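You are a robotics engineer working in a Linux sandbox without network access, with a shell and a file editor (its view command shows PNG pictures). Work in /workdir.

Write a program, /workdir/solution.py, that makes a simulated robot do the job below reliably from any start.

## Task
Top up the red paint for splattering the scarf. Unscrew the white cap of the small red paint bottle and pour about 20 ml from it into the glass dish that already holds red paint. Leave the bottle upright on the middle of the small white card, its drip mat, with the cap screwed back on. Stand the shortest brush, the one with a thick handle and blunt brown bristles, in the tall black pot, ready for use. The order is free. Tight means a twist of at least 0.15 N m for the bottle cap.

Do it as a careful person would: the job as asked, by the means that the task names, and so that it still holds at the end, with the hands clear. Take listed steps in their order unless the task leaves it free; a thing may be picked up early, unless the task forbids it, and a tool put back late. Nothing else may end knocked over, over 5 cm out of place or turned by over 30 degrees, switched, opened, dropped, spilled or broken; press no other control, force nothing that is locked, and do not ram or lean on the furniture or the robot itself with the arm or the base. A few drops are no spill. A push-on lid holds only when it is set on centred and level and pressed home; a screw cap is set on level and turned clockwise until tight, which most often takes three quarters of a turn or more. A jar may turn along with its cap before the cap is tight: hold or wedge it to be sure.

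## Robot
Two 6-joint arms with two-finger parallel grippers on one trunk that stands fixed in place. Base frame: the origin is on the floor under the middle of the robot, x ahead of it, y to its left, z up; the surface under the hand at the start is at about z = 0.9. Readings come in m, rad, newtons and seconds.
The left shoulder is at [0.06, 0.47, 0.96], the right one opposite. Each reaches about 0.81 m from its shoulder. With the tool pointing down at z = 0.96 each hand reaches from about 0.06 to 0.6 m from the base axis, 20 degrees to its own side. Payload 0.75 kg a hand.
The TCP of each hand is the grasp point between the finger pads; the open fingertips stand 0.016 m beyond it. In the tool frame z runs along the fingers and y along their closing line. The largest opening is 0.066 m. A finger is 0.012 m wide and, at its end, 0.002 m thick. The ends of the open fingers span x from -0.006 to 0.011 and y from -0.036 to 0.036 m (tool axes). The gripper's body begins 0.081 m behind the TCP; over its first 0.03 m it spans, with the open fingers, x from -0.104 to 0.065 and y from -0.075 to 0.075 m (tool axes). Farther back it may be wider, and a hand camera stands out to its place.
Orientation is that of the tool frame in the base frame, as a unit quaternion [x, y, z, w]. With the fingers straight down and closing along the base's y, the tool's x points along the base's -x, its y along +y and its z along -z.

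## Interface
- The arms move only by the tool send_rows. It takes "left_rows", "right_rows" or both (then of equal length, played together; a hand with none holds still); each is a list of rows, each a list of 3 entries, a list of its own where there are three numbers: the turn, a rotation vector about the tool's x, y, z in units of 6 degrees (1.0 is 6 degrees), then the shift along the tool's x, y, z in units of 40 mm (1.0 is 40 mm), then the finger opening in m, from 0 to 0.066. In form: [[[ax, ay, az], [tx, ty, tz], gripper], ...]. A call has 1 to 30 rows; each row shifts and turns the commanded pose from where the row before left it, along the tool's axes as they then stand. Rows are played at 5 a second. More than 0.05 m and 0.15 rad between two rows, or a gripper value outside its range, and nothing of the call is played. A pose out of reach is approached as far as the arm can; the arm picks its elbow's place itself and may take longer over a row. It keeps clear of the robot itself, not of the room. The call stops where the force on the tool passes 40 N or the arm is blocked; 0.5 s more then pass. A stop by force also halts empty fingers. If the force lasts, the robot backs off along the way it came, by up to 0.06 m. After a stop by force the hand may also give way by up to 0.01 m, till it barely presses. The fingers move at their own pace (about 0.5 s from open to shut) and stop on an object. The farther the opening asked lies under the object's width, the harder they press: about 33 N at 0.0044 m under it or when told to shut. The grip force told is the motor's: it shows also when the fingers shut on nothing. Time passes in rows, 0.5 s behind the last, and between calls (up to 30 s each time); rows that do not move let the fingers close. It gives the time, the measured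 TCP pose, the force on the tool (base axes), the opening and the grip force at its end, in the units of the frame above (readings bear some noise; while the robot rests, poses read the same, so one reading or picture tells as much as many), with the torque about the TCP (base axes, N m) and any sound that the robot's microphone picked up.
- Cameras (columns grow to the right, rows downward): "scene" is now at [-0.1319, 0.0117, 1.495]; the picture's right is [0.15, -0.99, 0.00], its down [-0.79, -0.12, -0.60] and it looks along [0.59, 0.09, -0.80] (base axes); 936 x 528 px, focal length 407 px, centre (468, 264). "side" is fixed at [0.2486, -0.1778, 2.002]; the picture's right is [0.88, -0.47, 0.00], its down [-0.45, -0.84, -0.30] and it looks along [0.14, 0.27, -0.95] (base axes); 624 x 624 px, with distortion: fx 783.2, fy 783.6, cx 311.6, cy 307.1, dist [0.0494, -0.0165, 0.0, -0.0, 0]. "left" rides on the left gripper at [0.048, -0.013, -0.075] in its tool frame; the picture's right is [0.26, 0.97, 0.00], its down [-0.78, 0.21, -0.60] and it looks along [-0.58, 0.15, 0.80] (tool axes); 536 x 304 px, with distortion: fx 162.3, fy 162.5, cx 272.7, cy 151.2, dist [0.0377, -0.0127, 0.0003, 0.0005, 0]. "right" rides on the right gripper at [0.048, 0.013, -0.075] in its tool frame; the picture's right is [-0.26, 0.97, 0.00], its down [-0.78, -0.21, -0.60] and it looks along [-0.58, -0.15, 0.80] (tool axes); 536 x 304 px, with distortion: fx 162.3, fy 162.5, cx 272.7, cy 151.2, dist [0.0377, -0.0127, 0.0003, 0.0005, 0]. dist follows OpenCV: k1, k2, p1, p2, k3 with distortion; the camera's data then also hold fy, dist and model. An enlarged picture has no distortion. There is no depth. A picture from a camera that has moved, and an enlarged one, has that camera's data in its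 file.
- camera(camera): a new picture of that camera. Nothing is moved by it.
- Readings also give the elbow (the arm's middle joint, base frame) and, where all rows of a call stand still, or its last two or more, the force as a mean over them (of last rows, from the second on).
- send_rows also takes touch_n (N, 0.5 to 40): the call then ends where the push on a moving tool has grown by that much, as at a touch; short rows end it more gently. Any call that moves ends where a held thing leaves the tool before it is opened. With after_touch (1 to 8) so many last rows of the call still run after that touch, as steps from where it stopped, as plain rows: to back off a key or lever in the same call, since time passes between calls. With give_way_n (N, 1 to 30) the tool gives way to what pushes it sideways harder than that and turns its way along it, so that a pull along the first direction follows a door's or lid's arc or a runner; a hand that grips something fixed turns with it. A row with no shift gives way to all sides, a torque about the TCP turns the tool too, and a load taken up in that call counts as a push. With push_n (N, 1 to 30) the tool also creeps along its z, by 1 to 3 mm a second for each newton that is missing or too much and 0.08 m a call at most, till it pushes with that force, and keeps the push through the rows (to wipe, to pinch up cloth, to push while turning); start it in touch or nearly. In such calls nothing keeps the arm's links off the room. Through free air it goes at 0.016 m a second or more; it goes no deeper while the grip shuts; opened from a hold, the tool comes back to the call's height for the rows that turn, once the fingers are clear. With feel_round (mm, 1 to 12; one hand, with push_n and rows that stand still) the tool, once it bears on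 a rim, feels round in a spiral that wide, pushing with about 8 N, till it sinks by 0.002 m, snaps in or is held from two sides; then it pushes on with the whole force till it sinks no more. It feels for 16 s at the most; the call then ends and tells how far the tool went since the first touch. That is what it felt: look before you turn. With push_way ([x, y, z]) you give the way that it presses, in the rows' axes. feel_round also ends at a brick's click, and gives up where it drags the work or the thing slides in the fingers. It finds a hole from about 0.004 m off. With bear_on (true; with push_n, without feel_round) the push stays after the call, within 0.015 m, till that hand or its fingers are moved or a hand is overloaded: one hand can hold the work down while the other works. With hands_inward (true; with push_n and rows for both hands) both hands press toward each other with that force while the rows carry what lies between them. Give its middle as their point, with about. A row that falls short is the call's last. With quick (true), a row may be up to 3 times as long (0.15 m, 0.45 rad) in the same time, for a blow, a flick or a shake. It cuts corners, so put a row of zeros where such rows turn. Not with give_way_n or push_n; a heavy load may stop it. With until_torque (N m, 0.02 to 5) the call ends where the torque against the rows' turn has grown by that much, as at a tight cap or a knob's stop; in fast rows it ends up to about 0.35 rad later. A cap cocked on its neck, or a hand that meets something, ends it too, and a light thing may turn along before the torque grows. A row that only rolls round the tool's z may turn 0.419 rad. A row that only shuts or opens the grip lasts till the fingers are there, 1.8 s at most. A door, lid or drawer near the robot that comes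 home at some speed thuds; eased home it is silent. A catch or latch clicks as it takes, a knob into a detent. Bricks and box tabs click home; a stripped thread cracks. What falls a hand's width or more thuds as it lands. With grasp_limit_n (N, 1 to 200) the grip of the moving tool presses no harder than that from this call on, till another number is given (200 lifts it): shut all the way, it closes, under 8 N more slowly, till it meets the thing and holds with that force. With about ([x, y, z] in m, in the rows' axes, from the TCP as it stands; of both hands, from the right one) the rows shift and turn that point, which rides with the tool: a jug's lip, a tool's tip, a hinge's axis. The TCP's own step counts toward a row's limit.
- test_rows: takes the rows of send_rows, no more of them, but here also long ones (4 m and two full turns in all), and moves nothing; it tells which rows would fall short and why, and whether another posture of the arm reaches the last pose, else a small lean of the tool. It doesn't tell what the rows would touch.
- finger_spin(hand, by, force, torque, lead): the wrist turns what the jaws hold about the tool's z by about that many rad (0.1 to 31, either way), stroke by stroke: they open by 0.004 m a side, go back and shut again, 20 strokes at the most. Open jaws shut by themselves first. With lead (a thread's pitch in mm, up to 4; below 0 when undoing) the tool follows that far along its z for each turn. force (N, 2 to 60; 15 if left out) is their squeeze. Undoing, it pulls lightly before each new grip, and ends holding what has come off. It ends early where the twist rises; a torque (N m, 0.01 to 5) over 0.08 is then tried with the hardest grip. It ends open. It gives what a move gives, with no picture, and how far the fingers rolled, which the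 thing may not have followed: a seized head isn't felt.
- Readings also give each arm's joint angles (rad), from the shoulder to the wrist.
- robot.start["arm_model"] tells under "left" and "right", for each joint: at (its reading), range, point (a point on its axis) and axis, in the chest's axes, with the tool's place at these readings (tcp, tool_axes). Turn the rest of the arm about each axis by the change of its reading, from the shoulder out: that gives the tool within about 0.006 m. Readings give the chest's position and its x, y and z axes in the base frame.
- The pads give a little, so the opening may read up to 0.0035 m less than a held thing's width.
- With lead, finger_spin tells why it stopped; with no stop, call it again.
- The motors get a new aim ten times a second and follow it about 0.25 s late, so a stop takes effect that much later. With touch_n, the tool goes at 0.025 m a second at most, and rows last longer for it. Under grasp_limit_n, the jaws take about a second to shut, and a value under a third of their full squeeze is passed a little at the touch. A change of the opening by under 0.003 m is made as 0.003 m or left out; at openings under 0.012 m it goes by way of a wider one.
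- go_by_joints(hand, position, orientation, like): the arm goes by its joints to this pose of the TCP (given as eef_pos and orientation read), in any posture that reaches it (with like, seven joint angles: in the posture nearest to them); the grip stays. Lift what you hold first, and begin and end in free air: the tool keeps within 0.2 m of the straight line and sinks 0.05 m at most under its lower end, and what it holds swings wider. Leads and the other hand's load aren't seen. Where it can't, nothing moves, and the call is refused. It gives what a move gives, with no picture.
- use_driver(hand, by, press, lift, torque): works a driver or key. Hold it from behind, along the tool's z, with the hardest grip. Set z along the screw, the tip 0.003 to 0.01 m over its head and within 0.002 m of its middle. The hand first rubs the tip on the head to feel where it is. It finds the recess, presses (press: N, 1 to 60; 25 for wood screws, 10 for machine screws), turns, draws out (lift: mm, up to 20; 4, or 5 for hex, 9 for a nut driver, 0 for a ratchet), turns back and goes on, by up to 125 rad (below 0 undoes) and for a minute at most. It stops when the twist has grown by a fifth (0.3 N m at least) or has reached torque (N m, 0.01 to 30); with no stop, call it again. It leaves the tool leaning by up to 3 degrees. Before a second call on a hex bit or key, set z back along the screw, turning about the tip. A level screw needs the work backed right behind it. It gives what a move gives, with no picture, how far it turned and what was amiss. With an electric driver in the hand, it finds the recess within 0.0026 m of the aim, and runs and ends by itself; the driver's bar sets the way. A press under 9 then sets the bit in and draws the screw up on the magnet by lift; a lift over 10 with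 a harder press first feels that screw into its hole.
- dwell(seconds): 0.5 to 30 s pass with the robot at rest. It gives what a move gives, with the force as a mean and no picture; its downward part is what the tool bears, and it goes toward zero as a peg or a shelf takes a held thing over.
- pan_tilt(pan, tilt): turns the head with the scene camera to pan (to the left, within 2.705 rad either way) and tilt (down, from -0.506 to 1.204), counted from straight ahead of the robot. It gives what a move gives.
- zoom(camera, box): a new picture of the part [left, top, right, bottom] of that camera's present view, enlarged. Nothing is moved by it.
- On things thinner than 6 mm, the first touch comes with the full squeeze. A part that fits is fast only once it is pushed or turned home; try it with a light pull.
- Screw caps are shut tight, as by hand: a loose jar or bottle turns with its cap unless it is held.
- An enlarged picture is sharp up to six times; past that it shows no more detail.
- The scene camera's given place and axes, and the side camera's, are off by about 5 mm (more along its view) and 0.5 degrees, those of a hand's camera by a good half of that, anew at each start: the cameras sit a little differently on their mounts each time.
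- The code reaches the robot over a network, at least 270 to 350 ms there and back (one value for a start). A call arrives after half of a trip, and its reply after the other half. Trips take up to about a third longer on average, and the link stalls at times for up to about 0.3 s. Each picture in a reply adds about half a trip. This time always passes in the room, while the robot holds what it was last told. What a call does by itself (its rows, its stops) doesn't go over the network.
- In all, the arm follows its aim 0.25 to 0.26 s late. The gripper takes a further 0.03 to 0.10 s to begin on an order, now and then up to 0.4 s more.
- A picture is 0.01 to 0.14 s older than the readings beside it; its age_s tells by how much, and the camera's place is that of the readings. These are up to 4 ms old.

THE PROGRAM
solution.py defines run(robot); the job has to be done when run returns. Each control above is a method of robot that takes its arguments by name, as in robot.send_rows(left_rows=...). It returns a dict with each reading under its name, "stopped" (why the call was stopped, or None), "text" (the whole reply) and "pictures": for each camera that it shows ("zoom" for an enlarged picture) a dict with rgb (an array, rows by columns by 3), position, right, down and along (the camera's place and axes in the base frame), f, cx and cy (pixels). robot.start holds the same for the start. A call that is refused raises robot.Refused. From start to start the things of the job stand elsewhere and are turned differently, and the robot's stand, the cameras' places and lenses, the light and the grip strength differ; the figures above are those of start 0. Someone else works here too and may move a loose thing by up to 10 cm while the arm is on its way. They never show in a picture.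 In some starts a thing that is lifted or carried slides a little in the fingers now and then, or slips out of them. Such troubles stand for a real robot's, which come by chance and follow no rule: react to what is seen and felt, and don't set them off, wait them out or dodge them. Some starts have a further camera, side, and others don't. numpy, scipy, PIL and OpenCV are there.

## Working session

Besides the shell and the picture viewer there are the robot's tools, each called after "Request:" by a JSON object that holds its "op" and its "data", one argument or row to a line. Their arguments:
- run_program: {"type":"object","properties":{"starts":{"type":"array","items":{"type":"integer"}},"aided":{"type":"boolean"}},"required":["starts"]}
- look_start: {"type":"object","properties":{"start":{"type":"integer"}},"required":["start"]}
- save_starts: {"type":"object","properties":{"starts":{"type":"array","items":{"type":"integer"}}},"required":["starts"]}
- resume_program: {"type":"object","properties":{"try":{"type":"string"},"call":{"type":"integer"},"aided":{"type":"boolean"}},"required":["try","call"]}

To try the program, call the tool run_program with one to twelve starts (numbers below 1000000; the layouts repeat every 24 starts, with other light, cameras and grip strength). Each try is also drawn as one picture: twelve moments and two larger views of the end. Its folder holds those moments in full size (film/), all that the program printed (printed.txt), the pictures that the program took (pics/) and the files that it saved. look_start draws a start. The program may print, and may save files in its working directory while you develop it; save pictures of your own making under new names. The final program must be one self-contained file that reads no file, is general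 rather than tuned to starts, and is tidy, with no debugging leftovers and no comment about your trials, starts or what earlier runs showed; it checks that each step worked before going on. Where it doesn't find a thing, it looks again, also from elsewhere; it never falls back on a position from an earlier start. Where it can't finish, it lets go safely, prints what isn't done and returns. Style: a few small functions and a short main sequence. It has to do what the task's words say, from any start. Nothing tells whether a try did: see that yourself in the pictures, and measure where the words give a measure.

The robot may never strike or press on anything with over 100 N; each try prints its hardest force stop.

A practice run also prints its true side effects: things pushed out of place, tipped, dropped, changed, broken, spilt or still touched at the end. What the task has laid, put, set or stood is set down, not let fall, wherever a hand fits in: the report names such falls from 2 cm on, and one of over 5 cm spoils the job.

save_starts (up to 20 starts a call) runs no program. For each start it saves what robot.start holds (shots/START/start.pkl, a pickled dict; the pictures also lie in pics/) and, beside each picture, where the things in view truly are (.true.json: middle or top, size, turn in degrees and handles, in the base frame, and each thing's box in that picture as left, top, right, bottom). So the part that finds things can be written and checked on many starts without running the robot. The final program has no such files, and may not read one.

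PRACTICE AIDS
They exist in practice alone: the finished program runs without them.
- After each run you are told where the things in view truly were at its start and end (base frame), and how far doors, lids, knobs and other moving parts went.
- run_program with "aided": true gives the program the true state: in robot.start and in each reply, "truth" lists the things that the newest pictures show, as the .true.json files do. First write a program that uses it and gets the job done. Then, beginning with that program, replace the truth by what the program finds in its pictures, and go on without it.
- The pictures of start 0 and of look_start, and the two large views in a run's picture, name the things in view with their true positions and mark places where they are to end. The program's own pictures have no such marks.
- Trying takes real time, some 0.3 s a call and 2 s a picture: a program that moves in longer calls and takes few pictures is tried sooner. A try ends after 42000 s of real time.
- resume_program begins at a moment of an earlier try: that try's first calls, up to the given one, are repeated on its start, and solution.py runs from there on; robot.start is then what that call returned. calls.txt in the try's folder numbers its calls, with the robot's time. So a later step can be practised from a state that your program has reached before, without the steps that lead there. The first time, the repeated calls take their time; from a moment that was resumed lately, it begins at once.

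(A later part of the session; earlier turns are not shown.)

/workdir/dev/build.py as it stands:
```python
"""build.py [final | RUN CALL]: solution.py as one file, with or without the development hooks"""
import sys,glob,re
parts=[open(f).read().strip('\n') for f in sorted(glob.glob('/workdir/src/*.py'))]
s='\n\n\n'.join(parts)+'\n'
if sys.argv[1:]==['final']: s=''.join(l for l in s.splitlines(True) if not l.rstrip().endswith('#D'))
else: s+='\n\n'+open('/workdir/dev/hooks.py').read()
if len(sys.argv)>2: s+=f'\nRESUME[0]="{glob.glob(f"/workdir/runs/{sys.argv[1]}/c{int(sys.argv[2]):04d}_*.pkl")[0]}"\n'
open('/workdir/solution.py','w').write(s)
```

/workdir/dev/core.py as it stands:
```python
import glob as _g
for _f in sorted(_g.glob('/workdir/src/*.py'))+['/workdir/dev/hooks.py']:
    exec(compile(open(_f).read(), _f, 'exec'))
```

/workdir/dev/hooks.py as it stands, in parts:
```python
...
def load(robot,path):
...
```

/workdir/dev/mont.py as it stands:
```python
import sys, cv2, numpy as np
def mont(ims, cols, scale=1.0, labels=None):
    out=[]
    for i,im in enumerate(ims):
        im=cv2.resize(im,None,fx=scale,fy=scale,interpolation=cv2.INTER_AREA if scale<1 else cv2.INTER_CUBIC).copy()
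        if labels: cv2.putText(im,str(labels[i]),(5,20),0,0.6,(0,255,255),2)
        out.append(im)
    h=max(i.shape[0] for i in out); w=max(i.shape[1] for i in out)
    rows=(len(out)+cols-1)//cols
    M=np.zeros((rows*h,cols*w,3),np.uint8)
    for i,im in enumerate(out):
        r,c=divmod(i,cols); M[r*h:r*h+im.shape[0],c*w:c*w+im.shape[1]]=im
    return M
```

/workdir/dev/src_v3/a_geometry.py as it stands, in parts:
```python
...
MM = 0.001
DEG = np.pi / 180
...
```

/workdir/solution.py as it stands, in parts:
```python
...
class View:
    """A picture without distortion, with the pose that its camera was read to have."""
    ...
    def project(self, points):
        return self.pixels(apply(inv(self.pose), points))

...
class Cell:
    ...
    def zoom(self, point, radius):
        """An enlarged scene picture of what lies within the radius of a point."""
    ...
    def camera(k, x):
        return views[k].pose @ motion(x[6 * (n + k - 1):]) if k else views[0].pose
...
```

View /workdir/dev/m.png

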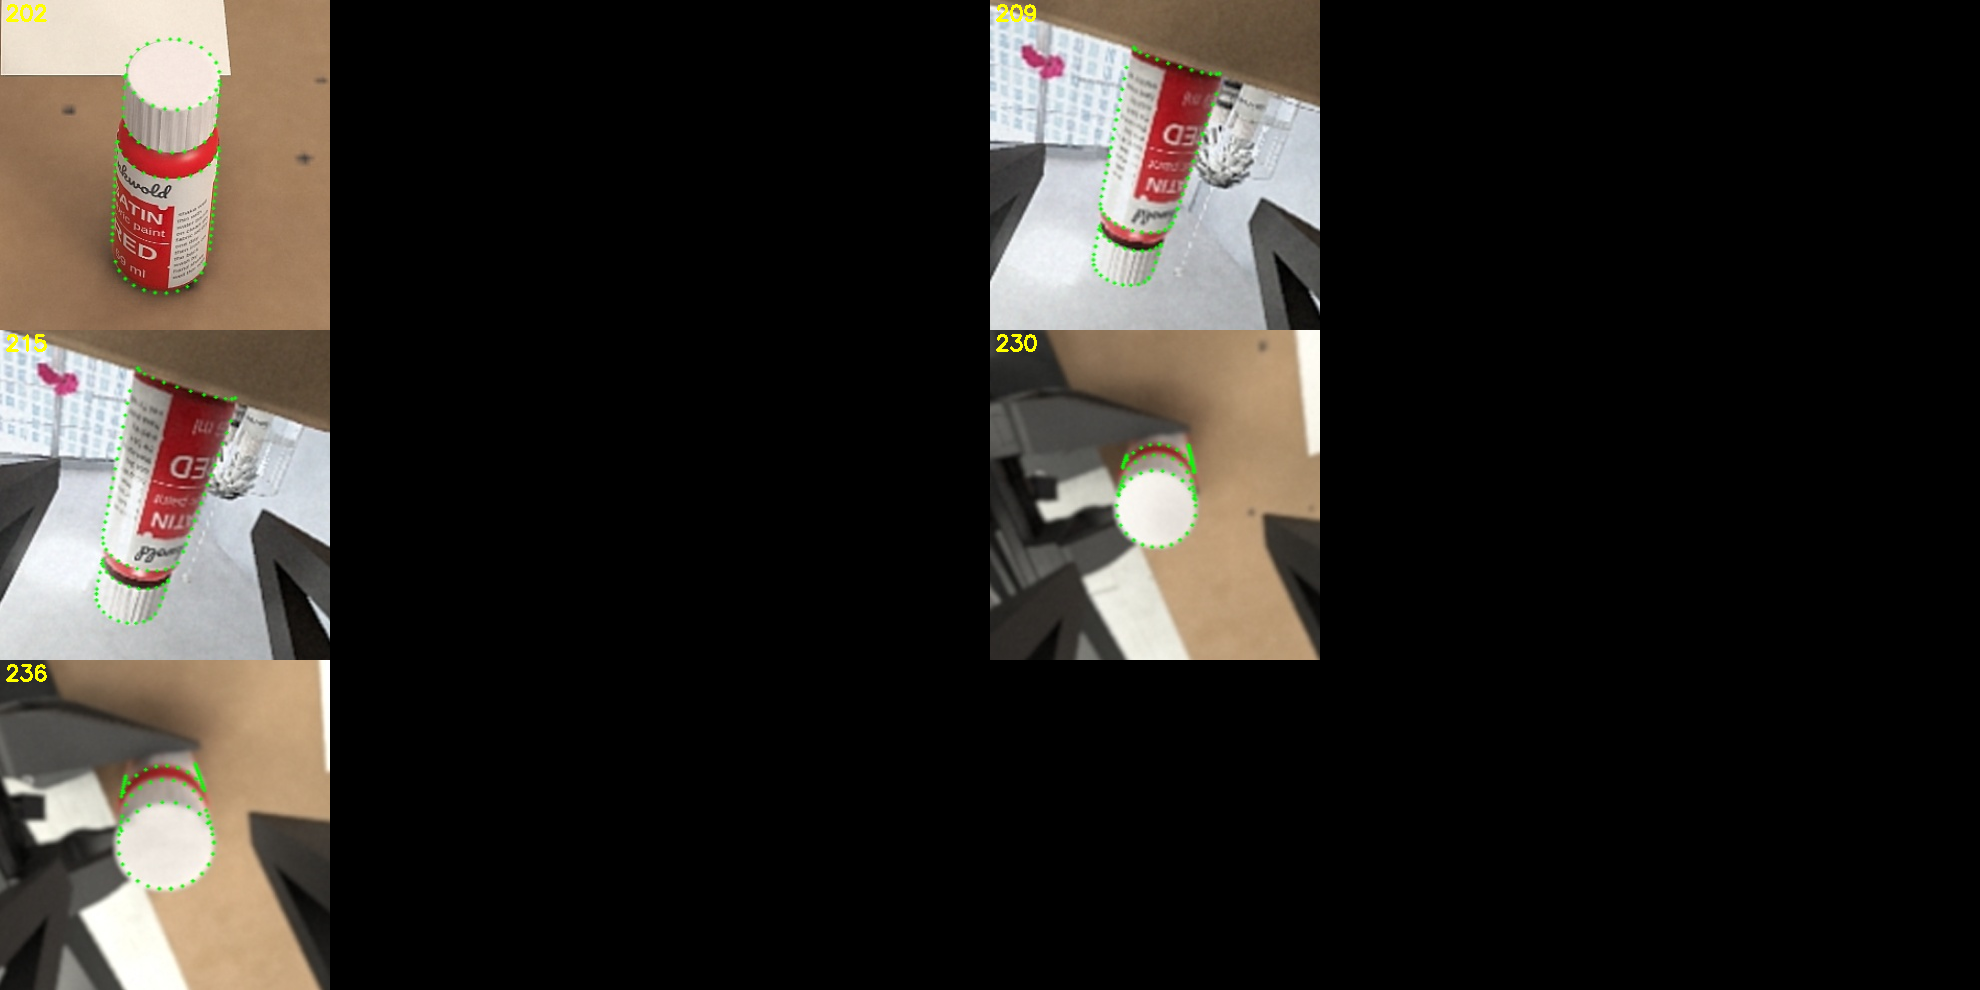

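```bash
cd /workdir && cat > dev/x3.py <<'EOF'

def run(robot):
    s=robot.start
    for k in s:
        if k not in('pictures','truth','arm_model','text'): print(k,s[k])
    print(s['text'][:300])
    r=robot.camera(camera='scene'); v=View(r['pictures']['scene'])
    p=v.project(np.array(s['left_eef_pos'])+[0,0,.03]); 
    z=robot.zoom(camera='scene',box=[int(p[0]-88),int(p[1]-50),int(p[0]+88),int(p[1]+50)])
    for c in ('left','right'): z=robot.camera(camera=c); 
    for t in r['truth']: print(t)
EOF
python dev/build.py && cat dev/x3.py >> solution.py; sed -n 334,346p runs/032_start22/calls.txt | tr '\n' ';'
```

```text
334 697.6 s dwell;335 704.1 s send_rows;336 704.5 s zoom;337 706.0 s dwell;338 706.4 s camera;339 707.9 s dwell;340 709.3 s dwell;341 710.7 s send_rows;342 713.6 s send_rows;343 714.7 s send_rows;344 721.6 s send_rows;345 728.5 s send_rows;346 729.9 s send_rows;
```

Request:
{"op": "resume_program", "data": {
  "try": "032_start21",
  "call": 245,
  "aided": true
}}

```text
start 21: the program ran to its end; ended at 481 s after 4 calls; force stops 0; side effects: red bottle is still touched; red bottle/cap is still touched; picture: runs/033_start21/film.png
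truly, at the start (base frame, m): paint bottle middle [0.551, -0.05, 0.948], turned -90.0 degrees; red paint dish middle [0.581, 0.053, 0.918], turned 147.0 degrees; blank gift card middle [0.475, -0.04, 0.9], turned 0.0 degrees; stencil brush middle [0.345, -0.165, 0.907], turned -52.0 degrees; brush pot middle [0.649, -0.083, 0.962], turned 124.0 degrees
truly, at the end (base frame, m): paint bottle middle [0.308, -0.035, 0.956], turned -2.0 degrees; red paint dish middle [0.581, 0.053, 0.918], turned 147.0 degrees; blank gift card middle [0.475, -0.04, 0.9], turned 0.0 degrees; stencil brush middle [0.628, -0.085, 0.982], turned -118.0 degrees; brush pot middle [0.649, -0.083, 0.962], turned 124.0 degrees; bottle cap middle [0.331, -0.035, 0.989], turned 31.0 degrees; yellow paint dish middle [0.681, -0.212, 0.918], turned 70.0 degrees; water glass middle [0.724, 0.055, 0.98], turned -90.0 degrees
stopped None
time_s 478.4
left_eef_pos [0.3413, -0.0467, 0.9483]
left_orientation [0.061, 0.711, -0.048, 0.699]
left_ft_force [6.2, 3.3, -2.6]
left_mean force [7.15, 3.09, -3.16]
left_moment [-0.3, 0.47, 0.01]
left_opening 0.0216
left_grip_force 26.6
left_joint angles [1.4, 0.778, 0.0, 1.436, 1.386, -1.3, -0.923]
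left_elbow [0.103, 0.2211, 1.1319]
right_eef_pos [0.3177, -0.0512, 1.0021]
right_orientation [-0.476, 0.879, 0.034, -0.009]
right_ft_force [-4.2, -3.0, -0.9]
right_mean force [-2.88, -0.79, 1.72]
right_moment [0.21, -0.27, 0.03]
right_opening 0.0
right_grip_force 21.3
right_joint angles [0.991, 0.468, 0.0, 1.103, 0.068, 1.557, -0.002]
right_elbow [0.163, -0.312, 1.201]
right joints allow a turn about the tool's z of [2.967, -2.967]
chest position [-0.0, 0.0001, 0.96]
chest axes [[1.0, 0.0, 0.0], [0.0, 1.0, 0.0], [0.0, 0.0, 1.0]]
head pan, tilt [0.002, 0.75]
time_s: 478.4
left_eef_pos: [0.3413, -0.0467, 0.9483]
left_orientation: [0.061, 0.711, -0.048, 0.699]
left_ft_force: [6.2, 3.3, -2.6]
left_mean force: [7.15, 3.09, -3.16]
left_moment: [-0.3, 0.47, 0.01]
left_opening: 0.0216
left_grip_force: 26.6
left_joint angles: [1.4, 0.778, 0.0, 1.436, 1.386, -1.
{'name': 'paint bottle', 'centre': [0.308, -0.035, 0.955], 'size': [0.034, 0.034, 0.094], 'yaw': -2.0, 'tilt': 36, 'foot_top_z': [0.907, 1.004]}
{'name': 'red paint dish', 'centre': [0.581, 0.053, 0.918], 'size': [0.069, 0.069, 0.036], 'yaw': 147.0, 'tilt': 0, 'foot_top_z': [0.9, 0.936]}
{'name': 'blank gift card', 'centre': [0.475, -0.04, 0.9], 'size': [0.127, 0.089, 0.001], 'yaw': 0.0, 'tilt': 0, 'foot_top_z': [0.9, 0.901]}
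{'name': 'stencil brush', 'centre': [0.628, -0.085, 0.982], 'size': [0.147, 0.016, 0.016], 'yaw': -118.0, 'tilt': 91, 'foot_top_z': [0.908, 1.055]}
{'name': 'brush pot', 'centre': [0.649, -0.083, 0.962], 'size': [0.08, 0.08, 0.125], 'yaw': 124.0, 'tilt': 0, 'foot_top_z': [0.9, 1.025]}
{'name': 'bottle cap', 'centre': [0.332, -0.035, 0.989], 'size': [0.03, 0.03, 0.022], 'yaw': 31.0, 'tilt': 36, 'foot_top_z': [0.968, 1.009]}
{'name': 'yellow paint dish', 'centre': [0.681, -0.212, 0.918], 'size': [0.069, 0.069, 0.036], 'yaw': 70.0, 'tilt': 0, 'foot_top_z': [0.9, 0.936]}
{'name': 'water glass', 'centre': [0.724, 0.055, 0.98], 'size': [0.097, 0.095, 0.16], 'yaw': -90.0, 'tilt': 0, 'foot_top_z': [0.9, 1.06]}
```

Request:
{"op": "resume_program", "data": {
  "try": "032_start22",
  "call": 338,
  "aided": true
}}

```text
start 22: the program ran to its end; ended at 709 s after 4 calls; force stops 0; side effects: red bottle is still touched; red bottle/cap is still touched; picture: runs/034_start22/film.png
truly, at the start (base frame, m): paint bottle middle [0.551, -0.1, 0.948], turned -90.0 degrees; red paint dish middle [0.541, 0.099, 0.918], turned -80.0 degrees; blank gift card middle [0.475, -0.09, 0.9], turned 0.0 degrees; stencil brush middle [0.482, -0.237, 0.907], turned -98.0 degrees; brush pot middle [0.575, -0.197, 0.962], turned 75.0 degrees; bottle cap middle [0.552, -0.1, 0.988], turned -90.0 degrees
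truly, at the end (base frame, m): paint bottle middle [0.513, 0.27, 1.01], turned 66.0 degrees; red paint dish middle [0.541, 0.099, 0.918], turned -80.0 degrees; blank gift card middle [0.475, -0.09, 0.9], turned 0.0 degrees; stencil brush middle [0.585, -0.19, 0.979], turned 19.0 degrees; brush pot middle [0.575, -0.197, 0.962], turned 75.0 degrees; bottle cap middle [0.353, -0.468, 0.925], turned 103.0 degrees; test sheet middle [0.71, 0.26, 0.9], its own corners [[0.61, 0.412, 0.9], [0.6, 0.115, 0.9], [0.81, 0.108, 0.9], [0.82, 0.404, 0.902]], 100% lying open; water glass middle [0.724, 0.005, 0.98], turned -90.0 degrees; bottle cap middle [0.806, -0.003, 1.026], turned -120.0 degrees; yellow paint dish middle [0.681, -0.262, 0.918], turned 70.0 degrees; medium bottle middle [0.806, -0.003, 0.968], turned -120.0 degrees; bottle cap middle [0.812, -0.071, 0.988], turned -70.0 degrees; bottle cap middle [0.85, -0.038, 1.026], turned -82.0 degrees; paint bottle middle [0.85, -0.038, 0.968], turned -82.0 degrees; paint bottle middle [0.812, -0.071, 0.947], turned -70.0 degrees
[0.007, -0.087, 0.0, 2.122, -0.002, 1.152, -2.656]
right_elbow [0.093, -0.4702, 1.264]
chest position [-0.0001, 0.0001, 0.96]
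chest axes [[1.0, 0.0, 0.0], [0.0, 1.0, 0.0], [0.0, 0.0, 1.0]]
head pan, tilt [-0.002, 0.75]
taken 
taken
{'name': 'paint bottle', 'centre': [0.513, 0.27, 1.009], 'size': [0.034, 0.034, 0.094], 'yaw': 66.0, 'tilt': 4, 'foot_top_z': [0.961, 1.058]}
{'name': 'red paint dish', 'centre': [0.541, 0.099, 0.918], 'size': [0.069, 0.069, 0.036], 'yaw': -80.0, 'tilt': 0, 'foot_top_z': [0.9, 0.936]}
{'name': 'blank gift card', 'centre': [0.475, -0.09, 0.9], 'size': [0.127, 0.089, 0.001], 'yaw': 0.0, 'tilt': 0, 'foot_top_z': [0.9, 0.901]}
{'name': 'stencil brush', 'centre': [0.585, -0.19, 0.979], 'size': [0.147, 0.016, 0.016], 'yaw': 19.0, 'tilt': 80, 'foot_top_z': [0.906, 1.053]}
{'name': 'brush pot', 'centre': [0.575, -0.197, 0.962], 'size': [0.08, 0.08, 0.125], 'yaw': 75.0, 'tilt': 0, 'foot_top_z': [0.9, 1.025]}
{'name': 'bottle cap', 'centre': [0.353, -0.468, 0.925], 'size': [0.03, 0.03, 0.022], 'yaw': 103.0, 'tilt': 0, 'foot_top_z': [0.913, 0.936]}
{'name': 'test sheet', 'centre': [0.71, 0.26, 0.9], 'corners': [[0.82, 0.404, 0.902], [0.61, 0.412, 0.9], [0.6, 0.115, 0.9], [0.81, 0.108, 0.9]], 'top_z': 0.902, 'own_corners': [[0.61, 0.412, 0.9], [0.6, 0.115, 0.9], [0.81, 0.108, 0.9], [0.82, 0.404, 0.902]], 'lies_open': 1.0}
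{'name': 'water glass', 'centre': [0.724, 0.005, 0.98], 'size': [0.097, 0.095, 0.16], 'yaw': -90.0, 'tilt': 0, 'foot_top_z': [0.9, 1.06]}
{'name': 'bottle cap', 'centre': [0.806, -0.003, 1.026], 'size': [0.042, 0.042, 0.028], 'yaw': -120.0, 'tilt': 0, 'foot_top_z': [1.012, 1.04]}
{'name': 'yellow paint dish', 'centre': [0.681, -0.262, 0.918], 'size': [0.069, 0.069, 0.036], 'yaw': 70.0, 'tilt': 0, 'foot_top_z': [0.9, 0.936]}
{'name': 'medium bottle', 'centre': [0.806, -0.003, 0.968], 'size': [0.046, 0.046, 0.136], 'yaw': -120.0, 'tilt': 0, 'foot_top_z': [0.9, 1.035]}
{'name': 'bottle cap', 'centre': [0.812, -0.071, 0.988], 'size': [0.03, 0.03, 0.022], 'yaw': -70.0, 'tilt': 0, 'foot_top_z': [0.977, 0.999]}
{'name': 'bottle cap', 'centre': [0.85, -0.038, 1.026], 'size': [0.042, 0.042, 0.028], 'yaw': -82.0, 'tilt': 0, 'foot_top_z': [1.012, 1.04]}
{'name': 'paint bottle', 'centre': [0.85, -0.038, 0.968], 'size': [0.046, 0.046, 0.136], 'yaw': -82.0, 'tilt': 0, 'foot_top_z': [0.9, 1.035]}
{'name': 'paint bottle', 'centre': [0.812, -0.071, 0.947], 'size': [0.034, 0.034, 0.094], 'yaw': -70.0, 'tilt': 0, 'foot_top_z': [0.9, 0.994]}
```

```bash
cd /workdir/dev && grep 'opening\|grip_force' ../runs/034_start22/printed.txt; python - <<'EOF'
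import cv2,glob
from mont import mont
fs=sorted(glob.glob('/workdir/runs/033_start21/pics/*.png'))[-3:]+sorted(glob.glob('/workdir/runs/034_start22/pics/*.png'))[-3:-1]+sorted(glob.glob('/workdir/runs/032_start21/pics/261_zoom.png'))
ims=[cv2.imread(f) for f in fs]; ims=[cv2.resize(i,(536,int(536*i.shape[0]/i.shape[1])),interpolation=cv2.INTER_AREA) for i in ims]
cv2.imwrite('m.png',mont(ims,3,1,[f[14:25]+f[-14:-4] for f in fs]))
EOF
python - <<'EOF'
import sys; sys.path.insert(0,'/workdir/dev')
from core import *
import glob
for s in (12,13,14,15,17,20,21,22,23):
    f=sorted(glob.glob(f'/workdir/runs/032_start{s}/c*_open_bottle.pkl'))[0]
    c=load(None,f); print(s,c.left.error[:6]/DEG,c.left.error[6:12]/MM,'|',c.right.error[:6]/DEG,c.right.error[6:12]/MM)
EOF
grep -h 'grasp bottle' ../runs/032_start*/printed.txt | awk '{print $4,$5,$6}' | tr '\n' ';'
```

```text
left_opening 0.0243
left_grip_force 26.9
right_opening 0.0288
right_grip_force 26.8
12 [ 0.89 -0.08  0.12 -3.    0.22 -5.15] [ 1.4  -3.75 -2.17  1.78  0.08  0.77] | [ 0.65  0.27  0.18 -2.66 -0.28  0.77] [ 0.04  3.29  1.38  3.58 -2.32  2.54]
13 [-0.35 -0.51  0.22 -0.02  1.77 -1.86] [ 2.64  0.22 -2.93  2.54 -0.21 -2.26] | [-0.04 -0.36  0.69  0.75 -0.68 -3.51] [-0.64  0.71  1.73 -1.62 -1.92  1.16]
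14 [-0.03  0.21 -0.22 -1.09 -1.47 -2.95] [-2.44 -1.   -1.37 -0.18 -0.32 -0.81] | [-0.8  -0.28  0.17  2.91 -2.72  3.07] [-1.23  0.18 -1.11  3.1   2.26  2.28]
15 [-0.25 -0.13  0.11  2.7  -3.16 -0.6 ] [-3.03 -0.46 -0.22  1.58 -3.47 -3.74] | [-0.2   0.15  0.49 -2.33  1.14 -1.62] [ 0.43  0.52  1.89 -2.22  1.9   4.53]
17 [ 0.35  0.19 -0.39 -1.92 -2.07 -1.44] [-4.97 -0.87 -1.86 -1.1   0.57 -0.99] | [-1.   -0.13  0.17  3.31 -1.39  1.66] [ 1.91  0.22 -0.3  -2.75  0.12  5.39]
20 [-0.5  -0.06  0.51  1.17 -1.24 -0.93] [-0.63  1.01  3.53 -1.16 -0.33 -5.97] | [-0.97  0.14 -0.05  2.63 -0.09  3.64] [ 1.86 -0.18 -0.79 -1.68  0.33 -0.23]
21 [-0.37  0.08 -0.46  1.73  0.01  1.93] [ 1.   -1.51 -2.   -0.03 -0.2  -8.36] | [ 0.35  0.07  0.   -3.61  0.75 -0.9 ] [-2.73  3.86 -1.1  -2.83 -1.98 -0.07]
22 [-0.65  0.19 -0.44 -0.19  1.96 -1.84] [ 4.41 -2.13 -1.23 -1.62  0.22  3.6 ] | [ 0.09  0.09 -0.41 -0.08 -2.73 -4.03] [-3.53  3.76 -2.77  0.53 -2.27 -2.33]
23 [-1.07  0.3  -0.48  4.26 -1.95  5.26] [-2.77  2.76 -0.63  0.42  2.41  4.14] | [-0.94  0.24 -0.4   1.36  0.58 -2.64] [ 1.71 -1.05 -0.57 -1.7  -2.2   0.43]
right 0.0272 19.1;left 0.0283 31.6;right 0.0288 33.4;right 0.0288 19.2;left 0.0314 17.1;left 0.0286 29.1;right 0.0292 28.9;left 0.0294 19.4;right 0.0293 18.8;left 0.0285 33.1;right 0.0289 33.4;right 0.0293 33.1;right 0.0293 32.3;right 0.0289 19.3;right 0.029 19.1;left 0.0276 32.2;right 0.029 32.9;right 0.0294 18.3;left 0.0273 18.7;left 0.028 32;right 0.029 32.3;left 0.0294 17.9;left 0.0294 18.7;left 0.0297 18.4;left 0.0294 18.5;left 0.0277 19.1;right 0.0274 18.3;right 0.0291 18.6;left 0.0288 33.2;right 0.0291 32.7;right 0.0294 18.3;right 0.0294 18.6;right 0.0294 18.8;right 0.0284 15.9;left 0.0285 26.5;right 0.0314 26.7;right 0.0288 18.3;left 0.0278 26.4;right 0.0288 27.1;right 0.029 17.2;left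 0.0259 29.8;right 0.029 29.7;right 0.0294 17.7;
```

View /workdir/dev/m.png

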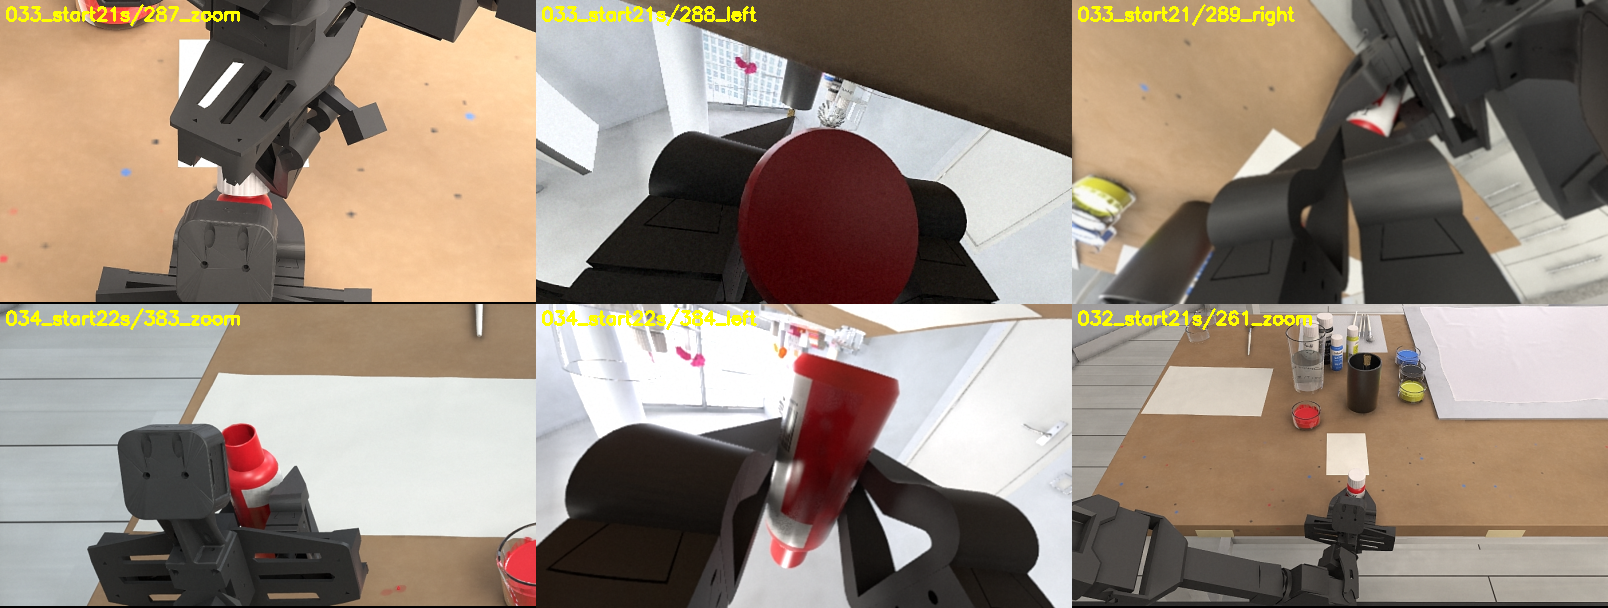

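```bash
cd /workdir && f(){ grep -v 'line \|search \(card\|table\|dish\|pot\|brush\)' runs/032_start$1/printed.txt | awk -F'[][]' -v a=$2 -v b=$3 '/^\[/{n=$2} n>=a && n<=b' | sed 's/ n=.*(\([^(]*\))$/ \1/' | cut -c1-150; }; echo 14; f 14 350 600 | grep -v 'sink\|STOPPED'; echo 23; f 23 175 295; echo 12; f 12 240 325; echo 20; f 20 800 945 | grep -v pair
```

```text
14
[350] level 0.907 [[23.8 13.86] [27.2 6.787]]
[350] poured 20.9
== c0350_close_bottle call 350 t 677.0
[355] base 2.5 0.9447 [true [ -5.8  -2.6 -14. ] 3]
[370] regrip [-9.   3.4] 0.8305 [[0.271 -0.16 0.947] -55 0]
[378] held cap [ -1.1  -0.5  -1.   -0.2 -25.7   0.1] 0.9121 [true [-5.1  7.5  1.2] 1]
[400] pair [0.6923 0.8794] [ 0.4 -1.4 30.7] [0.008 0.017 1.   ] [-0.014  0.     1.   ] 0.9055
[416] pair [0.6545 0.8357] [-0.  -1.4 22.7] [-0.008  0.014  1.   ] [-0.007 -0.012  1.   ] 0.9064
[432] pair [0.6264 0.8201] [-0.6  0.3  9.2] [-0.01   0.005  1.   ] [-0.005  0.004  1.   ] 0.9058
[443] pair [0.618 0.8741] [-0.2  0.3  2.9] [0.001 0.003 1.   ] [-0.009 -0.004  1.   ] 0.903
[444] tighten 2.99 0.06979 False
[446] tighten 4.749 0.4217 True
[451] pair [0.5746 0.7615] [-0.3  0.   4. ] [0.023 0.004 1.   ] [ 0.013 -0.016  1.   ] 0.8993
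close_bottle: the cap went on crooked
== c0458_close_bottle call 458 t 825.0
[464] look bottle [ 0.145  0.08   0.     0.     0.    -0.   ] 0.7368
[469] look bottle [-0.322  0.822  0.     0.     0.     0.   ] 0.6438
[477] grasp bottle right 0.0293 33.1
[488] pull -0.9649 11.96
[496] pair [0.7387 0.8803] [-2.  -2.8 37.2] [ 0.025 -0.011  1.   ] [-0.03   0.005  1.   ] 0.9002
[504] regrip [-4.1  1.2] 0.8281 [[0.268 -0.158 0.947] -50 0]
[511] held cap [-1.  -0.6 -1.6  1.3 -8.3 -0. ] 0.8404 [true [-3.6  8.3  3.1] 0]
[542] pair [0.7718 0.8553] [-0.2 -1.5 30. ] [-0.014  0.002  1.   ] [-0.016 -0.006  1.   ] 0.9025
[551] pair [0.6965 0.88] [-0.7  0.4 23.8] [-0.011 -0.006  1.   ] [-0.014 -0.022  1.   ] 0.9025
[564] pair [0.6096 0.8514] [-0.4 -0.6  9.6] [-0.021  0.003  1.   ] [0.004 0.002 1.   ] 0.9021
[574] pair [0.6906 0.8311] [-0.   0.2  2.7] [-0.006 -0.007  1.   ] [-0.015 -0.008  1.   ] 0.9003
[575] tighten 2.994 0.07829 False
[577] tighten 4.737 0.2107 True
[579] tighten 4.985 0.6267 True
[584] pair [0.5984 0.7864] [-0.7  0.2  3.6] [ 0.017 -0.004  1.   ] [ 0.021 -0.034  0.999] 0.8962
close_bottle: the cap went on crooked
== c0591_close_bottle call 591 t 1033.1
[597] look bottle [-3.   3.6 -0.  -0.   0.   0. ] 0.6842
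23
[188] sink right 10.35 [ 0.077 -0.292  0.206] -0.4 0.5 0.2
[201] search bottle 0.7624 [ 0.283 -0.04 ]
[208] look bottle [ 7.8  0.3 -0.  -0.  -0.  -0. ] 0.4651
[218] look bottle [ 5.1  0.8 -0.   0.   0.  -0. ] 0.4405
open_bottle: the bottle is not where it was
== c0224_open_bottle call 224 t 480.9
[234] search bottle 0.775 [ 0.283 -0.04 ]
[241] look bottle [ 2.1  0.1  0.  -0.  -0.   0. ] 0.5647
[251] look bottle [10.1  1.2  0.  -0.  -0.   0. ] 0.5476
[254] grasp bottle left 0.0259 29.8
[260] look bottle [-11.4   3.    0.   -0.   -0.    0. ] 0.8333
[266] look bottle [-0.373  0.211 -0.    -0.    -0.    -0.   ] 0.7703
[274] grasp bottle right 0.029 29.7
[282] pull -0.04371 14.18
[291] pair [0.5459 0.4286] [ 5.9  1.  37. ] [-0.    -0.029  1.   ] [-0.008 -0.008  1.   ] 0.9014
open_bottle: the cap and the bottle's neck cannot be made out
== c0293_open_bottle call 293 t 619.3
== c0293_pour call 293 t 619.3
12
[242] held bottle [ 0.1  0.3 -1.  -0.7 39.2 -1. ] 0.7455 [true [-38.9   1.4  22.4] 0]
[256] sink right 9.507 [-0.218  0.008 -0.177] -0.9 -0.3 3.9
[269] search bottle 0.5333 [ 0.377 -0.099]
[275] look bottle [ 2.8 -1.9  0.  -0.   0.   0. ] 0.8023
[282] look bottle [-0.322  0.105  0.    -0.    -0.     0.   ] 0.6429
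[287] grasp bottle left 0.0283 31.6
[293] look bottle [-2.1  2.2  0.   0.   0.  -0. ] 0.9342
[298] look bottle [-0.024  0.094  0.    -0.    -0.    -0.   ] 0.8514
[304] grasp bottle right 0.0288 33.4
[313] pull 0 12.63
[324] pair [0.6943 0.8645] [ 1.8  1.3 35.1] [0.01  0.003 1.   ] [-0.027 -0.011  1.   ] 0.8991
== c0324_pour call 324 t 644.1
20
[800] held bottle [  0.1   0.6  -0.7   3.1 -15.4  -1.4] 0.8492 [true [20.8  1.2 36.4] 1]
[804] held bottle [ 0.3 -0.1 -0.4  3.1 -3.7 -1.4] 0.898 [true [20.6 -0.  35.4] 0]
[820] sink right 9.66 [0.183 0.179 0.132] 1.0 0.3 2.2
[834] search bottle 0.4899 [ 0.476 -0.14 ]
place_bottle: the brush was not found
== c0853_place_bottle call 853 t 1358.2
[863] search bottle 0.492 [ 0.476 -0.14 ]
[885] look bottle [ 0.099  0.474  0.     0.    -0.    -0.   ] 0.7629
[896] look bottle [-0.398  0.056 -0.     0.    -0.    -0.   ] 0.8021
[903] grasp bottle right 0.0294 18.6
[908] held bottle [-1.9 -0.3 -1.5 -3.9 -7.4  1.8] 0.875 [true [19.  -2.1 37.8] 0]
[912] held bottle [ 0.3 -0.   0.2 -1.1 -2.5  0.5] 0.831 [true [19.9  0.3 37.2] 0]
[925] sink right 9.303 [-0.546  0.319 -0.072] -0.1 1.1 5.8
[939] search bottle 0.4975 [ 0.463 -0.139]
[941] on card 14.37
place_bottle: the bottle is not on the middle of the card
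== c0943_place_bottle call 943 t 1482.8
```

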